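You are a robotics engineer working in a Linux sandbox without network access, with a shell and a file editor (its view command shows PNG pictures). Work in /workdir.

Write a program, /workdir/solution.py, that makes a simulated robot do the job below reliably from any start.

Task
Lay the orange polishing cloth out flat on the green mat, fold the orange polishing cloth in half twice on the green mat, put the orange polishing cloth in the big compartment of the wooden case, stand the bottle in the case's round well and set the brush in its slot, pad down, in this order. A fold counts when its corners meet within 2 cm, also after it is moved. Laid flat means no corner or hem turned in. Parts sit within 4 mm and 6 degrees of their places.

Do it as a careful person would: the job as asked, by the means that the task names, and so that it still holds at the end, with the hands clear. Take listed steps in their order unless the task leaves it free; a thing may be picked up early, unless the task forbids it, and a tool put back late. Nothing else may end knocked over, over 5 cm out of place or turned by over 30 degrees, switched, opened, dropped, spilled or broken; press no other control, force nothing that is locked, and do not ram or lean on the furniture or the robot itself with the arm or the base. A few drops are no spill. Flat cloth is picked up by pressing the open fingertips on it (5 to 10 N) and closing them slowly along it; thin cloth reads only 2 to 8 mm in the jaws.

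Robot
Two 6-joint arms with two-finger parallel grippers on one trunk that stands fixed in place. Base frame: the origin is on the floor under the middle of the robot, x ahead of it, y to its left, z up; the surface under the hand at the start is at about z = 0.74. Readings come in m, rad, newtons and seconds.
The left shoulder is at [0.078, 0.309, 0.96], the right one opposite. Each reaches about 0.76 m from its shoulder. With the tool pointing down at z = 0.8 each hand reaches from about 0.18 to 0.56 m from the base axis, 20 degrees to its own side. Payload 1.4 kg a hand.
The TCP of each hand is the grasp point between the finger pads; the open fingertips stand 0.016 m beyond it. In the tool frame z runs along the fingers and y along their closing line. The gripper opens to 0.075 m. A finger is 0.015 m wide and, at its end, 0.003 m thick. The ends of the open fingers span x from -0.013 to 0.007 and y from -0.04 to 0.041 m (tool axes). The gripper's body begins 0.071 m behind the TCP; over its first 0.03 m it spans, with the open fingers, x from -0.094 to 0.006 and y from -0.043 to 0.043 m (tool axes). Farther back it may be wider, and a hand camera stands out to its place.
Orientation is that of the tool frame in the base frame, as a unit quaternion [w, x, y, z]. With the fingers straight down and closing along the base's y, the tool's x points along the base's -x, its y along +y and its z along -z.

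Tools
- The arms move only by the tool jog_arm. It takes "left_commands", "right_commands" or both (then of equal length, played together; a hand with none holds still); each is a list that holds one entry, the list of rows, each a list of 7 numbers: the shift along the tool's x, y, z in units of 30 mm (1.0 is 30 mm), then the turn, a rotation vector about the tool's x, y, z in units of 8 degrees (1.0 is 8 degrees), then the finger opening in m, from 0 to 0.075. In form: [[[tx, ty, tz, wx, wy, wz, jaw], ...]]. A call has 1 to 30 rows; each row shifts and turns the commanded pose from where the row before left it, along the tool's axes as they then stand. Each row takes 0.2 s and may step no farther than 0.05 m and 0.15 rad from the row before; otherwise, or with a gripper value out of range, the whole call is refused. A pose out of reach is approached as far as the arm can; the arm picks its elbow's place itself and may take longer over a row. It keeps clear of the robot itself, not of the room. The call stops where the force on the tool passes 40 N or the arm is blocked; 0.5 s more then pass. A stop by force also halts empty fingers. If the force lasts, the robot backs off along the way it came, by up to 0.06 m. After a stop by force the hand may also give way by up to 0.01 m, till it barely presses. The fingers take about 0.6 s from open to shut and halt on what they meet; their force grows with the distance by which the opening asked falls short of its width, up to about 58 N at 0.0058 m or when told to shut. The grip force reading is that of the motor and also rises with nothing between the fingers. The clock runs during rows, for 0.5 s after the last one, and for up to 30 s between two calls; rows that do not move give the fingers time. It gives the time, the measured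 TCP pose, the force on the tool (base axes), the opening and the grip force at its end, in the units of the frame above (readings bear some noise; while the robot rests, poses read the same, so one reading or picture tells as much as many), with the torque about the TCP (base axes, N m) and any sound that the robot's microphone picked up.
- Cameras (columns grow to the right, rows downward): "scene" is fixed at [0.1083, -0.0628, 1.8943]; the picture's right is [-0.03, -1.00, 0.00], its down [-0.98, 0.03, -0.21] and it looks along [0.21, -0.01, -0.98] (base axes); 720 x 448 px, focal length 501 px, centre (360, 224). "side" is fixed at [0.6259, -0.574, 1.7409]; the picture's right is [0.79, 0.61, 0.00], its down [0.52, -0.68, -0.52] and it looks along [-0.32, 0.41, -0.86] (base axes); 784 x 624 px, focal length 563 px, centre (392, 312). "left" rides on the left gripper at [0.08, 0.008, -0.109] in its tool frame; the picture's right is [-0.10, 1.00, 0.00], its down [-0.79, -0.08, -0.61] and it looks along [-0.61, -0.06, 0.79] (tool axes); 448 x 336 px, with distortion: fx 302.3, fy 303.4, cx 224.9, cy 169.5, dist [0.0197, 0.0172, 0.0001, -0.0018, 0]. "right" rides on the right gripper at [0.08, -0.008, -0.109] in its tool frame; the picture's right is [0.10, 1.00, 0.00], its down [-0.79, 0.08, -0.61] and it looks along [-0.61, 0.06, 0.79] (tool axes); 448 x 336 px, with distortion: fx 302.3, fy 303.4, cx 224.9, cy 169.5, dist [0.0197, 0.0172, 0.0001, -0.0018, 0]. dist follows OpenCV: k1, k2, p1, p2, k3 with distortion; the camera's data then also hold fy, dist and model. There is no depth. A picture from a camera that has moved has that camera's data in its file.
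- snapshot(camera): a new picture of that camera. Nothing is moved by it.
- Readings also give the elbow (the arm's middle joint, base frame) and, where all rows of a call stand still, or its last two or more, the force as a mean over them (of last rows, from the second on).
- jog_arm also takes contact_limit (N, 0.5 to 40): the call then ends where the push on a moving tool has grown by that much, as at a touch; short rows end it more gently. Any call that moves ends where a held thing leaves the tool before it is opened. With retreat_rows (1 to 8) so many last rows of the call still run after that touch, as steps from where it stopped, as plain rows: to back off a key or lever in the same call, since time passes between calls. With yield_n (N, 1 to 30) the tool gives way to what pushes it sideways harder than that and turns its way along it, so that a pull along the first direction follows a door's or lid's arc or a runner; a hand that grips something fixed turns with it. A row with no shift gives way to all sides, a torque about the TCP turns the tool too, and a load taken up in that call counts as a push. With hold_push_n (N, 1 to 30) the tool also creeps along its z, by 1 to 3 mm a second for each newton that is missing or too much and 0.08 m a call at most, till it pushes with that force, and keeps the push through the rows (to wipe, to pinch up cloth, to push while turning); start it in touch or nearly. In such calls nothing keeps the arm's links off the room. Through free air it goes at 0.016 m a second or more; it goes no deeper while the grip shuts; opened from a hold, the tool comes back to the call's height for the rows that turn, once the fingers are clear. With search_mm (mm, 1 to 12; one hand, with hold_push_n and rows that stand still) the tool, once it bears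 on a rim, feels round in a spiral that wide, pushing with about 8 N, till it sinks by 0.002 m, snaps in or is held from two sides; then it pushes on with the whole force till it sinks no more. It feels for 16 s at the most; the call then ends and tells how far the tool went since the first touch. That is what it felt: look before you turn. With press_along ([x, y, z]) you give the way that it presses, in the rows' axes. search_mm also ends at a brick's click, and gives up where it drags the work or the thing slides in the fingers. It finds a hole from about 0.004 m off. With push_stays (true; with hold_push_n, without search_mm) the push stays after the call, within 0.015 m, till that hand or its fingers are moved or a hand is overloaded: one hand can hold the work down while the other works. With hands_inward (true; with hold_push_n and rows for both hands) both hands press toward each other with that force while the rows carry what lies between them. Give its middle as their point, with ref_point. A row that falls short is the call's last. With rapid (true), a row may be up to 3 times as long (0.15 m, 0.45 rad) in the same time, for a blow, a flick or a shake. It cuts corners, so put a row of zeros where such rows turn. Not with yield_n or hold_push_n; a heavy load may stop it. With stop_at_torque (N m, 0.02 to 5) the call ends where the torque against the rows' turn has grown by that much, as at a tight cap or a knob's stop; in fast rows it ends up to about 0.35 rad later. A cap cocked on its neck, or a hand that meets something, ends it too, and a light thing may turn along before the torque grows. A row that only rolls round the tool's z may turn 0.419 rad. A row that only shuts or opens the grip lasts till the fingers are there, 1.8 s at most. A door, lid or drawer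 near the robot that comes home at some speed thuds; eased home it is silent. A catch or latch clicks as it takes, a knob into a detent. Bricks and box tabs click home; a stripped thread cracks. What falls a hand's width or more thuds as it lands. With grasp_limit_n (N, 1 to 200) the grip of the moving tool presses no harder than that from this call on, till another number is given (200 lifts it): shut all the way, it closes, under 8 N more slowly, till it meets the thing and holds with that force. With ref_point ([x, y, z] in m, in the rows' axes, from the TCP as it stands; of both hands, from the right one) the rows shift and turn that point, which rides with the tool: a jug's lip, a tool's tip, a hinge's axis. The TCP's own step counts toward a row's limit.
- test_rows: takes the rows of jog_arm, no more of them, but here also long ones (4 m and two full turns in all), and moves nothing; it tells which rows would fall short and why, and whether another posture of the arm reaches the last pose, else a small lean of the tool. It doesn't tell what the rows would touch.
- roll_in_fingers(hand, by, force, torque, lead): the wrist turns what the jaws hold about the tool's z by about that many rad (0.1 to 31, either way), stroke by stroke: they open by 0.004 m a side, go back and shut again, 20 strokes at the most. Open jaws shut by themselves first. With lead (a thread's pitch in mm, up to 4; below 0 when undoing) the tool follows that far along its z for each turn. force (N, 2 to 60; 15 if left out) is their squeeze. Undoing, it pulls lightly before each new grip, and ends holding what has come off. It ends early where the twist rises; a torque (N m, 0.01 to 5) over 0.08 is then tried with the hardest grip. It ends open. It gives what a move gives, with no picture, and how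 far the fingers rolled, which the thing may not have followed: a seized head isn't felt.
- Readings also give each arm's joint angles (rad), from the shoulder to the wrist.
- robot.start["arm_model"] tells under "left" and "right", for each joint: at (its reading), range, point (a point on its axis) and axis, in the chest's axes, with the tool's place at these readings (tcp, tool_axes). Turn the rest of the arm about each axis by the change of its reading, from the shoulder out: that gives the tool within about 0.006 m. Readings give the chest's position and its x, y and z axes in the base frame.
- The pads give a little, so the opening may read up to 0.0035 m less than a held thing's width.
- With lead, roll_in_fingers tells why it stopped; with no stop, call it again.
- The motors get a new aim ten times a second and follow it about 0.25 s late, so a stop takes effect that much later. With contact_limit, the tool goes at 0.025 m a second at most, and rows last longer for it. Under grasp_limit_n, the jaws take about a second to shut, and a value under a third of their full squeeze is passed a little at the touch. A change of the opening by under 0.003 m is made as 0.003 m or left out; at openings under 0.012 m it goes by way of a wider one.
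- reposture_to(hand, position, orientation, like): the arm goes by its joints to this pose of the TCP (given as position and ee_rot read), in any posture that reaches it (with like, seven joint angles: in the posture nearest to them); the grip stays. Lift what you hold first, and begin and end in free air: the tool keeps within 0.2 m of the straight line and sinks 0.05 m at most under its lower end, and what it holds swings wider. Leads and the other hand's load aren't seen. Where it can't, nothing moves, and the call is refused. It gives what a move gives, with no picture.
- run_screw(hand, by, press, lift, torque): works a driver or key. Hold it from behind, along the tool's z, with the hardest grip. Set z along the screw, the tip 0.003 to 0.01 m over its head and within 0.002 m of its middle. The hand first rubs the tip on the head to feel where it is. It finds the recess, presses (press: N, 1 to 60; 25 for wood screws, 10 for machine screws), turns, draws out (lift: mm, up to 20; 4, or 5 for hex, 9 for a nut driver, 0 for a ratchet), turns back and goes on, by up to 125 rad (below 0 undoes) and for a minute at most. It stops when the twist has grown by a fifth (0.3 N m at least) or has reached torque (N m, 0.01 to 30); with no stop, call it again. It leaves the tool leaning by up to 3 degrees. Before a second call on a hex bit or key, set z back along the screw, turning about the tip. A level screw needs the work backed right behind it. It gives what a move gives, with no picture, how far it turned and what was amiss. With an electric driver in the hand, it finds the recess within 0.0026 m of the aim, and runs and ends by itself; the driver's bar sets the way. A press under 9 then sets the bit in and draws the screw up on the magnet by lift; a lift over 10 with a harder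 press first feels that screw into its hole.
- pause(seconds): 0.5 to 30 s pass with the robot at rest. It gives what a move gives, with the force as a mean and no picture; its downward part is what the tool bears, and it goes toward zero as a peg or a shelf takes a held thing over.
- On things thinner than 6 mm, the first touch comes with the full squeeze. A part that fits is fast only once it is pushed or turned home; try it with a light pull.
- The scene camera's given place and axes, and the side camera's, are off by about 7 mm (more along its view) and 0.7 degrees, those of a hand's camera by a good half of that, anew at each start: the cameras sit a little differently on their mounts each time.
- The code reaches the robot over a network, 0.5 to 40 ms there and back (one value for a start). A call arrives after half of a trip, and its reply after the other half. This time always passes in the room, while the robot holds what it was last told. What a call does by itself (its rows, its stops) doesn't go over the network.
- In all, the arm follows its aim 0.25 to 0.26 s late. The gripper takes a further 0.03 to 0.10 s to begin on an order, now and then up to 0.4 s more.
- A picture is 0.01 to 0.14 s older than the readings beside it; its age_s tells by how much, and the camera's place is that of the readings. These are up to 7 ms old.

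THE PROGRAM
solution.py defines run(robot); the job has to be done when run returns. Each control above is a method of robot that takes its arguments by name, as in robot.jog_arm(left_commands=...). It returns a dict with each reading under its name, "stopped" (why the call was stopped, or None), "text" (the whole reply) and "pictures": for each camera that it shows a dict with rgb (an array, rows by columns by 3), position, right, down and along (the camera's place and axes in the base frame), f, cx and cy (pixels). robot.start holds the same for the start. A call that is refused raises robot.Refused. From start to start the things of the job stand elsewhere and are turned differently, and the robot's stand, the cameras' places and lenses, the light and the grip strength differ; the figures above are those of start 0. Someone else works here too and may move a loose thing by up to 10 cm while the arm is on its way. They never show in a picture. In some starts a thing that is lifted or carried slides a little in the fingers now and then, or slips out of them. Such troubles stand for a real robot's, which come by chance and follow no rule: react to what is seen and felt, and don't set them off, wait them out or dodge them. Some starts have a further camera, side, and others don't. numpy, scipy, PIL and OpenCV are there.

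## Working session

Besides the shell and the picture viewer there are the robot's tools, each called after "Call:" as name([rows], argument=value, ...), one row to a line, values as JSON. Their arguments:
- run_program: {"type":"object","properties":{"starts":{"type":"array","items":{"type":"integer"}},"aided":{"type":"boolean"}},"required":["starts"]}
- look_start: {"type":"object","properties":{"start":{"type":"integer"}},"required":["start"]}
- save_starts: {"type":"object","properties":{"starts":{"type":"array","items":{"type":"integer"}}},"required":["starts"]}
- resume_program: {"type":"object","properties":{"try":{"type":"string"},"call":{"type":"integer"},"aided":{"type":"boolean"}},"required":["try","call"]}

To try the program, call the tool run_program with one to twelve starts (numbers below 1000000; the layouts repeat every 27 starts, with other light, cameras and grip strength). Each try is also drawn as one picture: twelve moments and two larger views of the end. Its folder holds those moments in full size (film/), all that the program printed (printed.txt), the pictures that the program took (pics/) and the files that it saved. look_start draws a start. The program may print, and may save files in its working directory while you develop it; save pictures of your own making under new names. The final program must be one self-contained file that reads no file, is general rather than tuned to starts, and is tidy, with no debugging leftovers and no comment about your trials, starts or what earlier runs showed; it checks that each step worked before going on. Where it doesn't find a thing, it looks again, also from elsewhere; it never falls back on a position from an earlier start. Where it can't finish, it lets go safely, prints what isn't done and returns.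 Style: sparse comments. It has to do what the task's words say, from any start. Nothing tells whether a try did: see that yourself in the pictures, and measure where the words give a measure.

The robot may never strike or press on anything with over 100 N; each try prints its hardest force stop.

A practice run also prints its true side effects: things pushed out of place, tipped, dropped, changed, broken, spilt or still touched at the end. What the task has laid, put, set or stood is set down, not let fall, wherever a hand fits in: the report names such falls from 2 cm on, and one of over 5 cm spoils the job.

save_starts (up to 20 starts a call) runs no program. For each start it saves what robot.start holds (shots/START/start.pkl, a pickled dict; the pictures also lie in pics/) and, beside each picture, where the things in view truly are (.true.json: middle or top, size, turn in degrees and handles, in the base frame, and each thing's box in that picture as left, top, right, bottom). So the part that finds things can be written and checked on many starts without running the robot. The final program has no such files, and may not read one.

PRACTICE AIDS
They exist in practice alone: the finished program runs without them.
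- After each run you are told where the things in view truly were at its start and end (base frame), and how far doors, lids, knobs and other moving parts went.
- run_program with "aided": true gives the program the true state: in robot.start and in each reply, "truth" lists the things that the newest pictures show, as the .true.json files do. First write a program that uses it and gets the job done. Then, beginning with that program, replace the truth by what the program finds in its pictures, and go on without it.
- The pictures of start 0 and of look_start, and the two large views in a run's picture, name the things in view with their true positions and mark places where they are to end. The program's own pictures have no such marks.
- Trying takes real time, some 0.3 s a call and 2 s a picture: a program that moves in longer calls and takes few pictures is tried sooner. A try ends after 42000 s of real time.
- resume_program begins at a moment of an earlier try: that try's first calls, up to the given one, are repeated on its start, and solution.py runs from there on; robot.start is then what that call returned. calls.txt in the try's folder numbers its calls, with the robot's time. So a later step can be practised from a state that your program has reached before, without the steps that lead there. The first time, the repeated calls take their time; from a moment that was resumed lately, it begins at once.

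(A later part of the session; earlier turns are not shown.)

View /workdir/view/t.png

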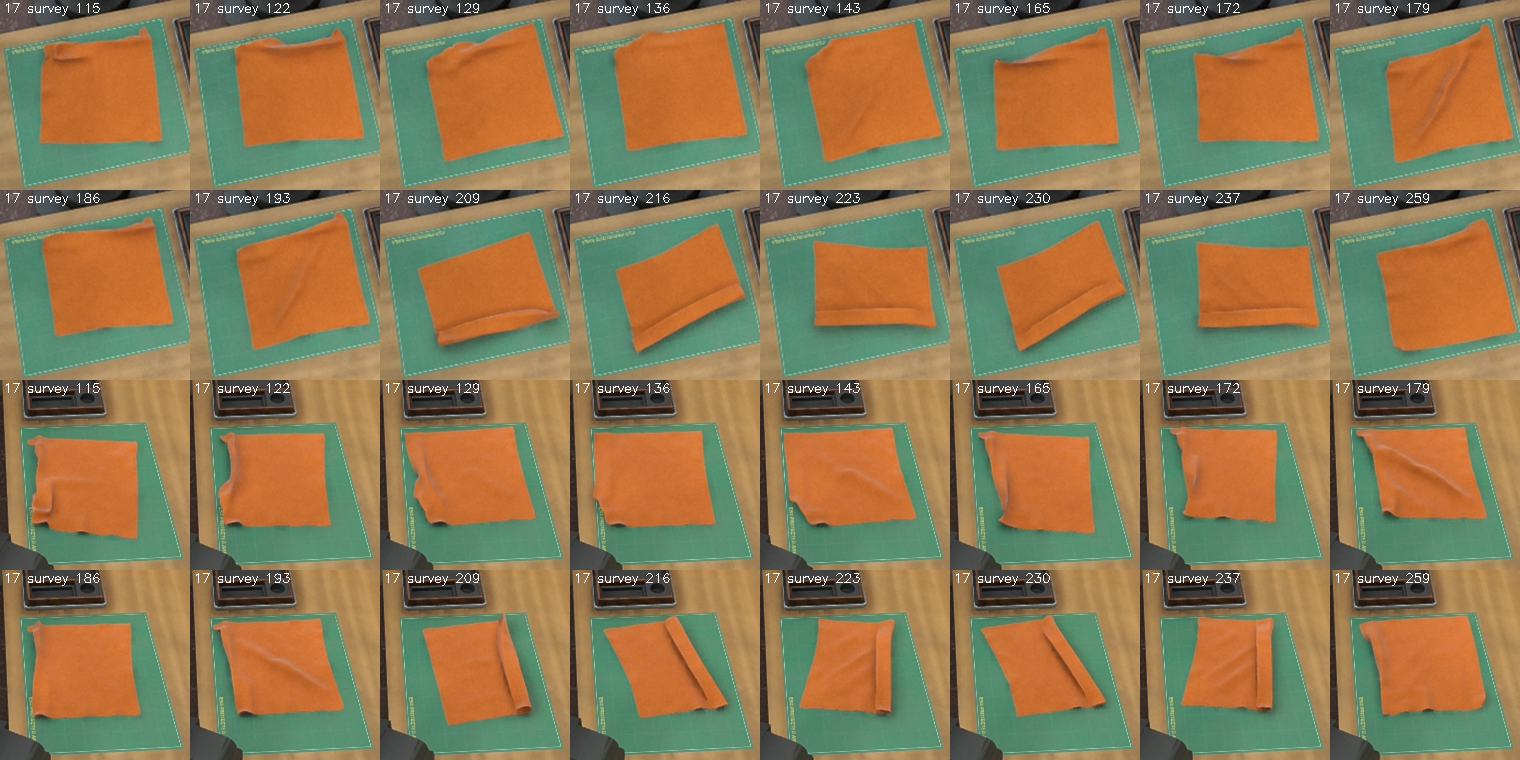

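```bash
cd /workdir && ls -la . src tools && wc -l src/*.py && cat src/a_core.py
```

```text
.:
total 88
drwxr-xr-x  9 agent agent  4096 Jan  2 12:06 .
drwxr-xr-x 22 root  root   4096 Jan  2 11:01 ..
drwxr-xr-x  2 agent agent  4096 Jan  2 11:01 pics
drwxr-xr-x 55 agent agent  4096 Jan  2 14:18 runs
drwxr-xr-x 42 agent agent  4096 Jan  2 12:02 shots
-rw-r--r--  1 agent agent 52621 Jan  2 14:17 solution.py
drwxr-xr-x  2 agent agent  4096 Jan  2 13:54 src
drwxr-xr-x  3 agent agent  4096 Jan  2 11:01 start0
drwxr-xr-x  2 agent agent  4096 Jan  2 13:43 tools
drwxr-xr-x  2 agent agent  4096 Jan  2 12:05 view

src:
total 152
drwxr-xr-x 2 agent agent  4096 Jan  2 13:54 .
drwxr-xr-x 9 agent agent  4096 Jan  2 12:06 ..
-rw-r--r-- 1 agent agent 24723 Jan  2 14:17 a_core.py
-rw-r--r-- 1 agent agent  7868 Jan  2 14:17 b_hands.py
-rw-r--r-- 1 agent agent  6369 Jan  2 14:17 c_see.py
-rw-r--r-- 1 agent agent 10119 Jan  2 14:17 d_spread.py
-rw-r--r-- 1 agent agent  3363 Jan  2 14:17 dev.py
-rw-r--r-- 1 agent agent  2406 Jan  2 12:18 exp1.py
-rw-r--r-- 1 agent agent  1694 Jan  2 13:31 exp10.py
-rw-r--r-- 1 agent agent   656 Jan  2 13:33 exp11.py
-rw-r--r-- 1 agent agent   777 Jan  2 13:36 exp12.py
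-rw-r--r-- 1 agent agent  1000 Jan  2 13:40 exp13.py
-rw-r--r-- 1 agent agent    95 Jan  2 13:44 exp14.py
-rw-r--r-- 1 agent agent   722 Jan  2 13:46 exp15.py
-rw-r--r-- 1 agent agent   864 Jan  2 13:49 exp16.py
-rw-r--r-- 1 agent agent  1498 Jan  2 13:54 exp17.py
-rw-r--r-- 1 agent agent  1265 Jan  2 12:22 exp2.py
-rw-r--r-- 1 agent agent  2792 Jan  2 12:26 exp3.py
-rw-r--r-- 1 agent agent  1725 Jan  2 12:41 exp4.py
-rw-r--r-- 1 agent agent  1467 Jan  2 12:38 exp5.py
-rw-r--r-- 1 agent agent  1611 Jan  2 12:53 exp6.py
-rw-r--r-- 1 agent agent  1553 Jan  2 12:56 exp7.py
-rw-r--r-- 1 agent agent   164 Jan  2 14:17 exp8.py
-rw-r--r-- 1 agent agent  3015 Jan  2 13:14 exp9.py
-rw-r--r-- 1 agent agent  2632 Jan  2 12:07 exp_cal.py
-rw-r--r-- 1 agent agent  1383 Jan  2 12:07 k.py
-rw-r--r-- 1 agent agent  2031 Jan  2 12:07 kin0.py
-rw-r--r-- 1 agent agent  2566 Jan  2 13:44 x_util.py

tools:
total 96
drwxr-xr-x 2 agent agent 4096 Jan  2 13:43 .
drwxr-xr-x 9 agent agent 4096 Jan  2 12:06 ..
-rw-r--r-- 1 agent agent  482 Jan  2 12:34 build.py
-rw-r--r-- 1 agent agent 4432 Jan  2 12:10 calfit.py
-rw-r--r-- 1 agent agent 1787 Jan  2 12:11 calfit2.py
-rw-r--r-- 1 agent agent 4242 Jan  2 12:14 calfit3.py
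-rw-r--r-- 1 agent agent 1655 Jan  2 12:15 calfit4.py
-rw-r--r-- 1 agent agent 1692 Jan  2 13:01 col.py
-rw-r--r-- 1 agent agent 1559 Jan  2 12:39 colfit.py
-rw-r--r-- 1 agent agent 1051 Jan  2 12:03 crop.py
-rw-r--r-- 1 agent agent 1926 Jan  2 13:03 drawshape.py
-rw-r--r-- 1 agent agent  563 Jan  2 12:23 kp.py
-rw-r--r-- 1 agent agent  599 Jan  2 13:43 off.py
-rw-r--r-- 1 agent agent  921 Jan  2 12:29 ortho.py
-rw-r--r-- 1 agent agent 1306 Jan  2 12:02 overview.py
-rw-r--r-- 1 agent agent 1403 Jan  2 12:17 poses.py
-rw-r--r-- 1 agent agent  901 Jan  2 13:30 raw.py
-rw-r--r-- 1 agent agent  797 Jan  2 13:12 seq.py
-rw-r--r-- 1 agent agent 1321 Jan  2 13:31 side.py
-rw-r--r-- 1 agent agent  801 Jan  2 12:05 tile.py
-rw-r--r-- 1 agent agent  554 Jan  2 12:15 tips.py
-rw-r--r-- 1 agent agent 1820 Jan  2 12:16 tips2.py
  571 src/a_core.py
  167 src/b_hands.py
  122 src/c_see.py
  224 src/d_spread.py
   67 src/dev.py
   47 src/exp1.py
   36 src/exp10.py
   16 src/exp11.py
   21 src/exp12.py
   22 src/exp13.py
    4 src/exp14.py
   15 src/exp15.py
   21 src/exp16.py
   29 src/exp17.py
   19 src/exp2.py
   60 src/exp3.py
   37 src/exp4.py
   25 src/exp5.py
   36 src/exp6.py
   28 src/exp7.py
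    5 src/exp8.py
   50 src/exp9.py
   49 src/exp_cal.py
   31 src/k.py
   45 src/kin0.py
   54 src/x_util.py
 1801 total
"""Spread, fold and pack the polishing cloth, then stow the bottle and the brush."""
import re
from itertools import product

import cv2
import numpy as np
from scipy import ndimage as ndi
from scipy.spatial.transform import Rotation

TABLE = 0.74
MAT_HALF = np.array([0.15, 0.18])
OPEN = 0.075
TIP = 0.016
UP = np.array([0.0, 0.0, 1.0])
DOWN = np.diag([-1.0, 1.0, -1.0])


class Failed(Exception):
    pass


class Slipped(Failed):
    pass


# ---------------------------------------------------------------- geometry

def rot(v):
    return cv2.Rodrigues(np.array(v, float))[0]


def rotvec(R):
    return Rotation.from_matrix(R).as_rotvec()


def norm(v):
    return float(np.linalg.norm(v))


def unit(v):
    v = np.asarray(v, float)
    return v / (np.linalg.norm(v, axis=-1, keepdims=True) + 1e-12)


def heading(v):
    return float(np.arctan2(v[1], v[0]))


def way(angle):
    return np.array([np.cos(angle), np.sin(angle)])


def wrap(angle, period=2 * np.pi):
    return (angle + period / 2) % period - period / 2


def at(xy, height=0.0):
    return np.array([xy[0], xy[1], TABLE + height])


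def tool(yaw, tilt=0.0, lean=0.0):
    """Fingers down, closing across `yaw`; tilt swings them towards `yaw`, lean to its left."""
    return rot([0, 0, yaw]) @ rot([lean, 0, 0]) @ rot([0, -tilt, 0]) @ DOWN


def blend(a, b, t):
    return a[0] + (b[0] - a[0]) * t, a[1] @ rot(rotvec(a[1].T @ b[1]) * t)


class View:
    """A picture with the pose of its camera."""

    def __init__(self, pic):
        self.rgb = np.asarray(pic["rgb"])
        self.pos = np.array(pic["position"], float)
        axes = np.array([pic["right"], pic["down"], pic["along"]], float).T
        self.R = Rotation.from_matrix(axes).as_matrix()
        self.K = np.array([[pic["f"], 0, pic["cx"] - 0.5],
                           [0, pic.get("fy", pic["f"]), pic["cy"] - 0.5], [0, 0, 1]], float)
        self.dist = np.array(pic.get("dist", np.zeros(5)), float)
        self.free = np.ones(self.rgb.shape[:2], bool)

    def rays(self, uv):
        uv = np.asarray(uv, float).reshape(-1, 1, 2)
        flat = cv2.undistortPoints(uv, self.K, self.dist).reshape(-1, 2)
        return unit(np.c_[flat, np.ones(len(flat))])

    def hit(self, uv, height=0.0):
        d = self.rays(uv) @ self.R.T
        return self.pos + d * ((TABLE + height - self.pos[2]) / np.minimum(d[:, 2], -1e-3))[:, None]

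    def project(self, points):
        c = (np.asarray(points, float) - self.pos) @ self.R
        z = np.maximum(c[..., 2], 1e-3)
        x, y = np.clip(c[..., 0] / z, -3, 3), np.clip(c[..., 1] / z, -3, 3)
        k1, k2, p1, p2, k3 = self.dist
        r2 = np.minimum(x * x + y * y, 1.5)
        gain = 1 + r2 * (k1 + r2 * (k2 + r2 * k3))
        u = x * gain + 2 * p1 * x * y + p2 * (r2 + 2 * x * x)
        v = y * gain + p1 * (r2 + 2 * y * y) + 2 * p2 * x * y
        uv = np.stack([u * self.K[0, 0] + self.K[0, 2], v * self.K[1, 1] + self.K[1, 2]], -1)
        uv[c[..., 2] < 1e-3] = -1e4
        return uv

    def sample(self, image, points, fill=0.0):
        """Values of `image` where these 3-D points (a 2-D array of them) appear."""
        uv = self.project(points).astype(np.float32)
        return cv2.remap(image.astype(np.float32), uv[..., 0], uv[..., 1], cv2.INTER_LINEAR,
                         borderValue=(fill,) * 4)


class Grid:
    """A square raster on the table: rows run along x, columns along y."""

    def __init__(self, centre, half, step):
        self.step = step
        self.origin = np.array(centre[:2], float) - half
        n = int(round(2 * half / step)) + 1
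        self.xy = self.origin + np.stack(np.mgrid[:n, :n], -1) * step

    def points(self, height=0.0):
        return np.dstack([self.xy, np.full(self.xy.shape[:2], TABLE + height)])

    def cell(self, xy):
        return (np.asarray(xy, float)[..., :2] - self.origin) / self.step

    def value(self, image, xy):
        c = self.cell(xy)
        flat = ndi.map_coordinates(image.astype(np.float32), c.reshape(-1, 2).T, order=1)
        return flat.reshape(c.shape[:-1])


# ---------------------------------------------------------------- arms

REST = np.array([0, 0, np.pi / 2, np.pi / 2, np.pi / 2, 0])
LOW = np.array([-2.58, -1.53, 0.50, -1.535, 0.035, -2.059])
HIGH = np.array([2.58, 2.05, 3.05, 1.535, 3.106, 2.059])
WRIST = np.array([-0.044, 0, -0.1663])
FINGERTIPS = np.array([[0.0056, -0.0396, TIP], [0.0056, 0.0396, TIP]])
SAG = np.radians([0, 0.033, 0.06, 0.22, 0.2, 0])
STIFFNESS = np.array([80, 80, 80, 10, 10, 10])
PLAY = np.radians([0, 0, 0, 0.08, 0.14, 0])
# base shift and tilt, six joint zeros, camera shift and turn
PRIOR = np.array([0.014, 0.012, 0.003, 0.004, 0.014, 0.012, 0.008, 0.01, 0.035, 0.025, 0.06,
                  0.006, 0.004, 0.007, 0.007, 0.005, 0.005])


class Arm:
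    """Kinematics of one arm, as read from the motors and as calibrated against the mat."""

    def __init__(self, side, start):
        self.side = side
        self.sign = s = 1 if side == "left" else -1
        self.base = np.array([0.06, 0.3 * s])
        self.pivots = np.array([[0.06, 0, 0.9191], [0.08, 0, 0.96], [0.08, 0, 1.224], [0.325, 0, 1.284],
                                [0.3645, 0, 1.21], [0.325, 0, 1.1747]]) + [0, 0.3 * s, 0]
        self.axes = np.array([[0, 0, -s], [0, 1, 0], [0, 1, 0], [0, 1, 0], [s, 0, 0], [0, 0, s]], float)
        self.rest_tcp = np.array([0.281, 0.3 * s, 1.0437])
        self.lens = np.array([0.0802, 0.0078, -0.1102] if s > 0 else [0.0792, -0.0067, -0.1089])
        self.lens_axes = rot(np.radians([-28.45, -31.36, 91.71] if s > 0 else [-30.55, -27.72, 81.04]))
        self.error = np.zeros(len(PRIOR))
        self.jaw = OPEN
        self.holding = 0.0
        self.body = 0.0
        self.read(start)
        self.command = self.reading

    def read(self, reply):
        w, x, y, z = reply[self.side + "_ee_rot"]
        self.reading = (np.array(reply[self.side + "_position"], float),
                        Rotation.from_quat([x, y, z, w]).as_matrix())
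        self.q = np.array(reply[self.side + "_joint angles"], float)[[0, 1, 3, 4, 5, 6]]
        self.width = reply[self.side + "_grip_width"]
        self.grip = reply[self.side + "_grasp_force"]
        self.force = np.array(reply.get(self.side + "_mean force", reply[self.side + "_wrist_force"]), float)

    def chain(self, q, R=np.eye(3), t=np.zeros(3)):
        pivots, axes = np.zeros((6, 3)), np.zeros((6, 3))
        for i, (o, a) in enumerate(zip(self.pivots, self.axes)):
            pivots[i], axes[i] = R @ o + t, R @ a
            turn = rot(a * (q[i] - REST[i]))
            R, t = R @ turn, t + R @ (o - turn @ o)
        return (R @ self.rest_tcp + t, R @ DOWN), pivots, axes

    def joints(self, pose):
        """Joint angles for a pose, and how far (rad) they stay inside their ranges."""
        p, R = pose
        w = p + R @ WRIST - [*self.base, 0.96]
        yaw = np.arctan2(w[1], w[0])
        M = rot([0, 0, -yaw]) @ R @ DOWN
        pitch, swing = np.arctan2(M[0, 2], M[2, 2]), np.arcsin(np.clip(-M[1, 2], -1, 1))
        roll = np.arctan2(M[1, 0], M[1, 1])
        r, z = np.hypot(w[0], w[1]) - 0.02 + 0.074 * np.sin(pitch), w[2] + 0.074 * np.cos(pitch)
        upper, fore = 0.264, np.hypot(0.245, 0.06)
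        c = (r * r + z * z - upper ** 2 - fore ** 2) / (2 * upper * fore)
        bend = np.arccos(np.clip(c, -1, 1))
        shoulder = np.arctan2(r, z) - np.arctan2(fore * np.sin(bend), upper + fore * np.cos(bend))
        elbow = bend - np.arctan2(0.245, 0.06)
        s = self.sign
        q = np.array([-s * yaw, shoulder, elbow, pitch - shoulder - elbow, s * swing, s * roll]) + REST
        return q, min(((q - LOW) * [1, 1, 0.4, 1, 1, 1]).min(), (HIGH - q).min()) - 10 * max(c - 1, 0)

    def true_chain(self, q):
        (p, R), o, a = self.chain(q)
        wrist = p + R @ WRIST
        masses = np.array([1.2, 1.0, 0.45, 0.4, 0.35, 0.75])
        centres = np.array([(o[1] + o[2]) / 2, (o[2] + o[3]) / 2, o[3], (o[3] + wrist) / 2, wrist,
                            p + R @ [-0.035, 0, -0.09]])
        load = np.zeros(6)
        for i, first in ((1, 0), (2, 1), (3, 3), (4, 4)):
            arm = masses[first:] @ (centres[first:] - o[i])
            load[i] = 9.81 * (a[i, 1] * arm[0] - a[i, 0] * arm[1])
        e = self.error
        tilt = rot([e[3], e[4], 0])
        q = q + e[5:11] + SAG * load + PLAY * np.tanh(load / 0.1)
        return self.chain(q, tilt, e[:3] + self.pivots[0] - tilt @ self.pivots[0])

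    def true(self, pose):
        """Where the tool really is when the motors read `pose`."""
        q = self.joints(pose)[0]
        (p0, R0), (p1, R1) = self.chain(q)[0], self.true_chain(q)[0]
        return p1 + pose[0] - p0, R1 @ rot(rotvec(R0.T @ pose[1]))

    def nominal(self, pose):
        guess = pose
        for _ in range(3):
            p, R = self.true(guess)
            guess = guess[0] + pose[0] - p, rot(rotvec(pose[1] @ R.T @ guess[1]))
        return guess

    def margin(self, pose):
        rough = self.joints(pose)[1]
        return self.joints(self.nominal(pose))[1] if -0.3 < rough < 0.35 else rough

    @property
    def pose(self):
        return self.true(self.reading)

    @property
    def aim(self):
        return self.true(self.command)

    def pressing(self, pose, newtons):
        """The command under which the fingertips at `pose` bear straight down with this force."""
        q = self.joints(self.nominal(pose))[0]
        (p, R), o, a = self.chain(q)
        return self.chain(q - newtons * np.cross(a, p + R @ [0, 0, TIP] - o)[:, 2] / STIFFNESS)[0]

    def bearing(self, xy):
        return heading(np.asarray(xy)[:2] - self.base)

    def camera(self, pose):
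        e = self.error
        return pose[0] + pose[1] @ (self.lens + e[11:14]), pose[1] @ self.lens_axes @ rot(e[14:])

    def place(self, view):
        """Gives a hand picture the true pose of its camera."""
        if not hasattr(view, "reading"):
            R = view.R @ self.lens_axes.T
            view.reading = (view.pos - R @ self.lens, R)
        view.tool = self.true(view.reading)
        view.pos, view.R = self.camera(view.tool)
        return view

    def calibrate(self, views, mat):
        edges = [(v, v.rays(uv)) for v in views for uv in [mat_edge(v)] if len(uv) > 10]
        tips = find_fingertips(views)
        if len(edges) < 4:
            return False
        loose = np.linalg.inv(np.diag(np.repeat([0.0004, 0.0012], 3) ** 2))
        for k in range(12):
            H, g = np.diag(1 / PRIOR ** 2), -self.error / PRIOR ** 2
            misses = []
            for view, rays in edges:
                self.place(view)
                r, J = mat.misfit(view.pos, view.R, rays)
                misses.append(np.abs(r))
                _, o, a = self.true_chain(self.joints(view.reading)[0])
                o, a = np.vstack([o[0], o[0], o]), np.vstack([np.eye(3)[:2], a])
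                T = np.zeros((6, len(PRIOR)))
                T[:3, :3], T[:3, 3:11], T[3:, 3:11] = np.eye(3), np.cross(a, view.pos - o).T, a.T
                T[:3, 11:14], T[3:, 14:] = view.tool[1], view.R
                Jw = J / (1.44 * (1 + (r / max(1.0, 30 * 0.5 ** k)) ** 2))[:, None]
                keep = T.T @ loose @ np.linalg.inv(loose + J.T @ Jw)
                H += keep @ J.T @ Jw @ T
                g -= keep @ Jw.T @ r
            for tip, ray in zip(FINGERTIPS, tips):
                axes = self.lens_axes @ rot(self.error[14:])
                c = axes.T @ (tip - self.lens - self.error[11:14])
                P = np.array([[1, 0, -c[0] / c[2]], [0, 1, -c[1] / c[2]]]) / c[2] / 0.0018
                J = np.zeros((2, len(PRIOR)))
                J[:, 11:14], J[:, 14:] = -P @ axes.T, P @ np.cross(np.eye(3), c)
                r = (c[:2] / c[2] - ray[:2] / ray[2]) / 0.0018
                w = 1 / (1 + (norm(r) / max(4.0, 100 * 0.5 ** k)) ** 2)
                H += w * J.T @ J
                g -= w * J.T @ r
            self.error = self.error + np.linalg.solve(H, g)
        for view in views:
            self.place(view)
        self.fit = np.median(np.concatenate(misses))
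        return self.fit < 0.8


def find_fingertips(views):
    light = np.median([v.rgb.astype(np.float32).sum(2) for v in views], 0)
    found = []
    for left in (90, 250):
        patch = light[85:190, left:left + 110]
        dark = cv2.resize(patch, None, fx=4, fy=4) < np.percentile(patch, [3, 60]).mean()
        v, u = np.nonzero(largest(dark))
        top = v < v.min() + 6
        found.append([(u[top].mean() + 0.5) / 4 - 0.5 + left, v.min() / 4 + 84.5])
    return views[0].rays(found)


def largest(mask):
    labels, count = ndi.label(mask)
    return labels == np.argmax(np.bincount(labels[mask])) if count else mask


# ---------------------------------------------------------------- the mat

def greenness(rgb, blur=0.8):
    im = cv2.GaussianBlur(rgb.astype(np.float32), (0, 0), blur)
    light = im.sum(2) + 10
    green = (im[..., 1] - im[..., 0]) / light
    return green, light, (green > 0.03) & (im[..., 1] > im[..., 2]) & (light > 120)


def chroma(rgb, blur=0.7):
    """Redness, yellowness and brightness, all as logarithms."""
    log = np.log(cv2.GaussianBlur(rgb.astype(np.float32), (0, 0), blur) + 4)
    return np.dstack([log[..., 0] - log[..., 1], log[..., 1] - log[..., 2], log[..., 0]])


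def mat_edge(view):
    """Sub-pixel points where the mat meets the bare table."""
    green, light, mask = greenness(view.rgb)
    mask = cv2.morphologyEx(mask.astype(np.uint8), cv2.MORPH_OPEN, np.ones((3, 3), np.uint8))
    steps = np.arange(-5, 5.01, 0.5)
    found = [np.zeros((0, 2))]
    for c in cv2.findContours(mask, cv2.RETR_EXTERNAL, cv2.CHAIN_APPROX_NONE)[0]:
        if cv2.contourArea(c) < 300:
            continue
        c = c[:, 0].astype(float)
        t = unit(np.roll(c, -4, 0) - np.roll(c, 4, 0))
        out = np.c_[-t[:, 1], t[:, 0]]
        P = c[:, None] + out[:, None] * steps[:, None]
        G, L = (ndi.map_coordinates(a, [P[..., 1], P[..., 0]], order=1) for a in (green, light))
        good = (G[:, 0] > 0.05) & (G[:, -1] < -0.04) & (G[:, -1] > -0.19) & (L.min(1) > 0.65 * L[:, 0])
        D = G * L
        f = (D - D[:, -1:]) / (D[:, :1] - D[:, -1:] + 1e-6)
        i, n = np.maximum(np.argmax(f < 0.5, 1), 1), np.arange(len(c))
        k = steps[i - 1] + 0.5 * (f[n, i - 1] - 0.5) / (f[n, i - 1] - f[n, i] + 1e-6)
        found.append((c + out * k[:, None])[good][::3])
    return np.vstack(found)


class Mat:
    """The mat is the common reference of all cameras and both arms."""

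    def __init__(self, centre, yaw):
        self.centre, self.yaw = np.array(centre, float), yaw
        self.R = rot([0, 0, yaw])

    def point(self, x, y):
        return self.centre + self.R[:2, :2] @ [x, y]

    def local(self, xy):
        return (np.asarray(xy)[..., :2] - self.centre) @ self.R[:2, :2]

    def misfit(self, pos, R, rays):
        """Miss of each ray from the nearest edge, in pixels, and its slope by a twist of the camera."""
        d = rays @ R.T
        P = pos + d * ((TABLE - pos[2]) / np.minimum(d[:, 2], -1e-3))[:, None]
        local = self.local(P)
        over = np.abs(local) - MAT_HALF
        axis, n = np.argmax(over, 1), np.arange(len(P))
        out, along = self.R.T[axis] * np.sign(local[n, axis])[:, None], self.R.T[1 - axis]
        m = np.cross(P - out * over[n, axis][:, None] - pos, along)
        far = np.linalg.norm(m, axis=1, keepdims=True)
        scale = 302 * np.sign((m * out).sum(1))[:, None]
        return (m * d * scale / far).sum(1), np.c_[np.cross(d, along), np.cross(d, m)] * scale / far

    def table_colour(self, views):
        grid = Grid(self.centre, 0.3, 0.004)
        over = (np.abs(self.local(grid.xy)) - MAT_HALF).max(-1)
        ring = (over > 0.015) & (over < 0.08) & (self.local(grid.xy)[..., 0] > -0.1)
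        seen = np.vstack([v.sample(chroma(v.rgb), grid.points(), np.nan)[ring] for v in views])
        seen = seen[np.isfinite(seen[:, 0])]
        return np.median(seen[(seen[:, 0] > 0.08) & (seen[:, 0] < 0.42) & (seen[:, 2] > 4.3)], 0)

    def align(self, view):
        """Corrects the pose of a fixed camera."""
        rays = view.rays(mat_edge(view))
        if len(rays) < 30:
            return
        pos, R, x = view.pos, view.R, np.zeros(6)
        sigma = np.repeat([0.012, 0.012], 3)
        for k in range(10):
            r, J = self.misfit(pos + x[:3], rot(x[3:]) @ R, rays)
            Jw = J / (0.3 * (1 + (r / max(0.4, 10 * 0.5 ** k)) ** 2))[:, None]
            x -= np.linalg.solve(J.T @ Jw + np.diag(1 / sigma ** 2), Jw.T @ r + x / sigma ** 2)
        view.pos, view.R = pos + x[:3], rot(x[3:]) @ R


def find_mat(views):
    fits = []
    for view in views:
        grid = Grid([0.5, 0.0], 0.6, 0.004)
        seen = largest(ndi.binary_opening(view.sample(greenness(view.rgb)[2], grid.points()) > 0.5))
        if seen.sum() * grid.step ** 2 < 0.5 * 4 * MAT_HALF.prod():
            continue
        centre, size, angle = cv2.minAreaRect(grid.xy[seen].astype(np.float32))
        if np.abs(np.sort(size) - 2 * MAT_HALF).max() < 0.025:
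            yaw = np.radians(angle) + (np.pi / 2 if size[0] > size[1] else 0)
            fits.append([*centre, wrap(yaw, np.pi)])
    if fits:
        x, y, yaw = np.mean(fits, 0)
        return Mat([x, y], yaw)
    return None


# ---------------------------------------------------------------- motion

class Rig:
    """Both arms and all cameras, in the frame that the mat defines."""

    def __init__(self, robot):
        self.robot = robot
        self.left, self.right = self.arms = [Arm(side, robot.start) for side in ("left", "right")]
        self.fixed = {name: None for name in ("scene", "side") if name in robot.start["pictures"]}
        self.mat = None
        self.wood = {}
        self.obstacles = []

    def other(self, arm):
        return self.left if arm is self.right else self.right

    def send(self, plan, **options):
        """Plays lists of (nominal pose, jaw); returns whether all of it was carried out."""
        steps = [{arm: own[min(i, len(own) - 1)] for arm, own in plan.items()}
                 for i in range(max(len(own) for own in plan.values()))]
        resumed = 0
        while steps:
            rows, reached = {arm: [] for arm in plan}, []
            done = 0
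            while done < len(steps) and len(reached) < 30:
                parts = 1
                for arm, ((p, R), _) in steps[done].items():
                    p0, R0 = arm.command
                    parts = max(parts, np.ceil(max(norm(p - p0) / 0.048, norm(rotvec(R0.T @ R)) / 0.145)))
                for arm, (pose, arm.jaw) in steps[done].items():
                    (p0, R0), (p, R) = arm.command, blend(arm.command, pose, 1 / parts)
                    row = np.r_[R0.T @ (p - p0) / 0.03, np.degrees(rotvec(R0.T @ R)) / 8]
                    rows[arm].append([*np.where(np.abs(row) < 1e-6, 0, row).tolist(), float(arm.jaw)])
                    arm.command = p, R
                reached.append(done)
                done += parts == 1
            reply = self.robot.jog_arm(**{arm.side + "_commands": [rows[arm]] for arm in plan}, **options)
            short = bool(reply["stopped"]) or "out of reach" in reply["text"]
            for arm in self.arms:
                arm.read(reply)
                if arm in plan and (short or "hold_push_n" in options):
                    arm.command = arm.reading
            for arm in self.arms:
                if arm.holding and arm.width < arm.holding:
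                    arm.holding = 0.0
                    raise Slipped("the %s hand lost its hold" % arm.side)
            if short:
                row = re.search(r"row (\d+)", str(reply["stopped"]))
                resumed += 1
                if "left the tool" not in str(reply["stopped"]) or resumed > 3:
                    return False
                done = reached[min(int(row.group(1)) if row else 1, len(reached)) - 1]
            steps = steps[done:]
        return True

    def move(self, goals, speed=0.2, jaw=None, rest=0, **options):
        """Takes each arm through its list of true poses, all in step, on straight lines."""
        goals = {arm: [poses] if isinstance(poses, tuple) else poses for arm, poses in goals.items()}
        plan = {arm: [] for arm in goals}
        last = {arm: arm.aim for arm in goals}
        for i in range(max(len(poses) for poses in goals.values())):
            ends = {arm: poses[min(i, len(poses) - 1)] for arm, poses in goals.items()}
            count = max(max(norm(ends[a][0] - last[a][0]) / (0.2 * min(speed, 0.21)),
                            norm(rotvec(last[a][1].T @ ends[a][1])) / min(0.125, speed)) for a in goals)
            count = max(1, int(np.ceil(count)))
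            for arm in goals:
                width = arm.jaw if jaw is None else jaw
                plan[arm] += [(arm.nominal(blend(last[arm], ends[arm], (k + 1) / count)), width)
                              for k in range(count)]
            last = ends
        for steps in plan.values():
            steps += steps[-1:] * rest
        return self.send(plan, **options)

    def swing(self, goals, jaw=None, rest=1):
        """Like move, but through free air by the joints, so that no pose on the way is out of reach."""
        spans = {arm: (arm.joints(arm.command)[0], arm.joints(arm.nominal(pose))[0]) for arm, pose in goals.items()}
        count = 1
        for arm, (q0, q1) in spans.items():
            poses = [arm.chain(q0 + (q1 - q0) * t)[0] for t in np.linspace(0, 1, 9)]
            for (p0, R0), (p1, R1) in zip(poses, poses[1:]):
                count = max(count, int(np.ceil(8 * max(norm(p1 - p0) / 0.045, norm(rotvec(R0.T @ R1)) / 0.14))))
        plan = {}
        for arm, (q0, q1) in spans.items():
            q1 = np.clip(q1, LOW + 0.02, HIGH - 0.02)
            plan[arm] = [(arm.chain(q0 + (q1 - q0) * min(k + 1, count) / count)[0], arm.jaw if jaw is None else jaw)
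                         for k in range(count + rest)]
        return self.send(plan)

    def grip(self, arms, jaw, rows=1, **options):
        return self.send({arm: [(arm.command, arm.jaw + (jaw - arm.jaw) * (k + 1) / rows) for k in range(rows)]
                          for arm in arms}, **options)

    def look(self, camera):
        name = camera.side if isinstance(camera, Arm) else camera
        view = View(self.robot.snapshot(camera=name)["pictures"][name])
        view.wood = self.wood.get(name)
        if isinstance(camera, Arm):
            camera.place(view)
        elif self.fixed[name] is not None:
            view.pos, view.R = self.fixed[name]
        return view

    def overview(self):
        return [self.look(name) for name in self.fixed]

    def home(self, arm):
        return np.array([0.27, 0.42 * arm.sign, 0.98]), tool(0.45 * arm.sign, 0.1)

    def park(self, *arms):
        self.swing({arm: self.home(arm) for arm in arms or self.arms})

    def survey_poses(self, arm, count):
        """Well spread poses from which the hand camera sees the edges of the mat."""
        options = []
        for yaw, tilt, lean, far in product(np.linspace(-1.2, 1.2, 9), np.linspace(-0.4, 0.5, 6),
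                                            (-0.35, 0, 0.35), (0.33, 0.40, 0.47)):
            R = tool(arm.bearing(self.mat.centre) + yaw, tilt, lean)
            sight = R @ unit([-0.4, 0, 0.9])
            p = at(self.mat.centre) - far * sight - R @ arm.lens
            q, margin = arm.joints((p, R))
            if margin > 0.1 and sight[2] < -0.6 and p[2] > 0.9 and p[0] > 0.24 and p[1] * arm.sign > -0.14:
                options.append((q * [2, 1.5, 1.5, 1, 1.5, 0.7], (p, R)))
        chosen = [min(options, key=lambda o: o[0][5])]
        while len(chosen) < count:
            chosen.append(max(options, key=lambda o: min(norm(o[0] - c[0]) for c in chosen)))
        return [pose for _, pose in sorted(chosen, key=lambda o: o[0][5])]

    def calibrate(self):
        self.park()
        views = self.overview()
        self.mat = find_mat(views)
        for name, view in zip(self.fixed, views):
            self.mat.align(view)
            self.fixed[name] = view.pos, view.R
            self.wood[name] = self.mat.table_colour([view])
        for arm in self.arms:
            views = []
            for count in (8, 13):
                for pose in self.survey_poses(arm, count):
                    self.swing({arm: pose})
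                    views.append(self.look(arm))
                if arm.calibrate(views, self.mat):
                    break
            else:
                raise Failed("the %s hand's camera does not agree with the mat" % arm.side)
            self.wood[arm.side] = self.mat.table_colour(views)
            self.park(arm)
```

```bash
cd /workdir && cat src/b_hands.py
```

```text
# ---------------------------------------------------------------- fingertips on the table

POINT = np.array([0.005, 0, TIP])
HULL = np.array([[0.115, 0.03, -0.085], [0.115, -0.03, -0.085], [-0.094, 0.043, -0.071],
                 [-0.094, -0.043, -0.071], [0.006, 0.043, -0.071], [0.006, -0.043, -0.071]])
BALLS = np.array([[-0.01, 0, -0.035, 0.028], [-0.045, 0, -0.1, 0.055], [-0.045, 0, -0.165, 0.067],
                  [-0.05, 0, -0.23, 0.065], [0.085, 0, -0.11, 0.035]])
ROLL = 1.8
GAP = 0.046


def tipped(xy, height, R):
    """The pose that puts the fingertips at this place."""
    return at(xy, height) - R @ POINT, R


def tip(arm):
    p, R = arm.pose
    return p + R @ POINT - at([0, 0])


def facing(R):
    """The yaw of an orientation, whatever its lean."""
    axis = np.cross(R[:, 2], -UP)
    upright = rot(unit(axis) * np.arctan2(norm(axis), -R[2, 2])) @ R
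    return heading(-upright[:, 0])


def clear(rig, pose):
    """Whether the gripper's body and camera keep off the table, the things on it and the trunk."""
    p, R = pose
    hull = p + HULL @ R.T - at([0, 0])
    floor = np.zeros(len(hull))
    for centre, half, top in rig.obstacles:
        floor = np.where((np.abs(hull[:, :2] - centre) < half + 0.02).all(1), np.maximum(floor, top), floor)
    wrist = p + R @ WRIST
    return (hull[:, 2] - floor).min() > 0.008 and (wrist[0] > 0.22 or wrist[2] > 1.03)


def apart(poses):
    """The gap between the two hands."""
    sets = []
    for arm, (p, R) in poses.items():
        pivots = arm.chain(arm.joints((p, R))[0])[1]
        sets.append((np.vstack([p + BALLS[:, :3] @ R.T, pivots[3], (pivots[2] + pivots[3]) / 2]),
                     np.r_[BALLS[:, 3], 0.053, 0.045]))
    (a, ra), (b, rb) = sets
    return (np.linalg.norm(a[:, None] - b, axis=2) - ra[:, None] - rb).min()


def rollable(arm, xy, yaw):
    return arm.bearing(xy) + np.clip(wrap(yaw - arm.bearing(xy)), -ROLL, ROLL)


def reach(rig, arm, xy, height, yaw, least=0.0):
    """Fingertips at this place, leaning outward by `least` or as much more as is needed."""
    out = arm.bearing(xy)
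    axis = np.array([np.sin(out), -np.cos(out), 0])
    upright, best = tool(rollable(arm, xy, yaw)), None
    for tilt in np.r_[np.arange(least, 1.45, 0.04), np.arange(least - 0.04, -0.6, -0.04)]:
        pose = tipped(xy, height, rot(tilt * axis) @ upright)
        margin = arm.margin(pose) if clear(rig, pose) else -9
        if margin > 0.12:
            return pose
        if best is None or margin > best[0]:
            best = margin, pose
    return best[1]


def carry(rig, paths, speed=0.2, least=0.3, **options):
    """Takes fingertips through waypoints (x, y, height, yaw)."""
    last = {arm: np.r_[arm.aim[0] + arm.aim[1] @ POINT - at([0, 0]), facing(arm.aim[1])] for arm in paths}
    tilt = {arm: np.arccos(min(1, -arm.aim[1][2, 2])) for arm in paths}
    goals = {arm: [] for arm in paths}
    for i in range(max(len(path) for path in paths.values())):
        ends = {arm: np.array(path[min(i, len(path) - 1)], float) for arm, path in paths.items()}
        for arm in paths:
            for w in (last[arm], ends[arm]):
                w[3] = rollable(arm, w, w[3])
        count = max(max(norm(ends[a][:3] - last[a][:3]) / (0.2 * speed), abs(ends[a][3] - last[a][3]) / 0.11)
                    for a in paths)
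        count = max(1, int(np.ceil(count)))
        for arm, k in product(paths, range(count)):
            w = last[arm] + (ends[arm] - last[arm]) * (k + 1) / count
            tilt[arm] += np.clip(least - tilt[arm], -0.07, 0.07)
            goals[arm].append(reach(rig, arm, w[:2], w[2], w[3], tilt[arm]))
        last = ends
    return rig.move(goals, speed=0.21, **options)


def pinch_tool(rig, arm, xy, ridge, slack=0.7, least=0.0, beside=None):
    """An orientation that sets both fingertips down, about `ridge` running between them, or None."""
    out, other = arm.bearing(xy), rig.other(arm)
    options = product((0, np.pi), np.linspace(-slack, slack, 2 * int(slack / 0.1) + 1), np.arange(least, 0.66, 0.05))
    options = sorted(options, key=lambda o: 2 * abs(o[1]) + 1.2 * o[2] + 0.3 * abs(wrap(ridge + o[0] + o[1] - out)))
    for margin, (flip, turn, tilt) in product((0.1, 0.04), options):
        yaw = ridge + flip + turn
        if abs(wrap(yaw - out)) < ROLL:
            R = tool(yaw, tilt * np.sign(np.cos(yaw - out)))
            low = tipped(xy, 0, R)
            if (arm.margin(low) > margin and arm.margin(tipped(xy, 0.03, R)) > margin - 0.02 and clear(rig, low)
                    and apart({arm: low, other: beside or other.aim}) > 0.015):
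                return R
    return None


def hover(rig, places, gap, height=0.07):
    """Holds each hand over its place so that its camera has the place in sight."""
    poses = {}
    for arm, (xy, R) in places.items():
        sight = R @ unit([-0.36, 0, 1])
        p = at(xy) - R @ arm.lens
        poses[arm] = p + sight * (TABLE + height - (p + R @ POINT)[2]) / sight[2], R
        if arm.margin(poses[arm]) < 0.02 or not clear(rig, poses[arm]):
            poses[arm] = reach(rig, arm, xy, height, facing(R), np.arccos(min(1, -R[2, 2])))
    return rig.swing(poses, jaw=gap)


def pinch(rig, places, gap=GAP, push=6.0, floor=0.0, rows=4):
    """Each arm presses its open fingertips on the cloth at its (xy, orientation) and shuts them."""
    down = {arm: [tipped(xy, floor + h, R) for h in (0.03, 0.008)] for arm, (xy, R) in places.items()}
    if not rig.move(down, speed=0.12, jaw=gap):
        return False
    rig.send({arm: [(arm.pressing(tipped(xy, floor, R), f), gap) for f in np.linspace(0, push, 4)]
              for arm, (xy, R) in places.items()})
    rig.grip(list(places), 0, rows)
    rig.move({arm: tipped(xy, floor + 0.015, R) for arm, (xy, R) in places.items()}, speed=0.1)
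    for arm in places:
        arm.holding = 0.0007 if arm.width > 0.0007 else 0.0
    return all(arm.holding for arm in places)


def let_go(rig, arms, gap=0.025):
    for arm in arms:
        arm.holding = 0.0
    rig.grip(arms, gap)
    carry(rig, {arm: [[*tip(arm)[:2], max(tip(arm)[2], 0.09), facing(arm.aim[1])]] for arm in arms}, speed=0.15)


def iron(rig, places, gap=GAP + 0.004, shift=(0, 0), push=2.5):
    """Undoes a pinch: the fingertips bear lightly on the cloth and spread it as they open."""
    rig.move({arm: tipped(xy, 0.006, R) for arm, (xy, R) in places.items()}, speed=0.1)
    for arm in places:
        arm.holding = 0.0
    rig.send({arm: [(arm.pressing(tipped(xy + t * np.array(shift), 0, R), push), t * gap)
                    for t in (0, 0, 0.25, 0.5, 0.75, 1, 1)] for arm, (xy, R) in places.items()})
    rig.move({arm: [tipped(xy + shift, h, R) for h in (0.01, 0.04)] for arm, (xy, R) in places.items()}, speed=0.12)


def stroke(rig, strokes):
    """Each arm sets its shut fingertips on the cloth and drags it along its (from, to, force)."""
    tools = {}
    for arm, (start, end, _) in strokes.items():
        far = max(start, end, key=lambda xy: norm(xy - arm.base))
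        yaw = arm.bearing(far) - 1.5 * arm.sign * (norm(far - arm.base) > 0.57)
        tools[arm] = reach(rig, arm, far, 0.01, yaw, 0.3)[1]
    rig.swing({arm: reach(rig, arm, strokes[arm][0], 0.06, facing(R), np.arccos(-R[2, 2]))
               for arm, R in tools.items()}, jaw=0)
    rig.move({arm: [tipped(strokes[arm][0], h, R) for h in (0.03, 0.006)] for arm, R in tools.items()}, speed=0.12)
    count = 1 + int(max(norm(end - start) for start, end, _ in strokes.values()) / 0.01)
    shares = np.r_[0, 0, np.arange(1, count + 1) / count, 1]
    rig.send({arm: [(arm.pressing(tipped(start + (end - start) * t, 0, tools[arm]), push), 0) for t in shares]
              for arm, (start, end, push) in strokes.items()})
    rig.move({arm: [tipped(strokes[arm][1], h, R) for h in (0.01, 0.03)] for arm, R in tools.items()}, speed=0.12)
    rig.park()
```

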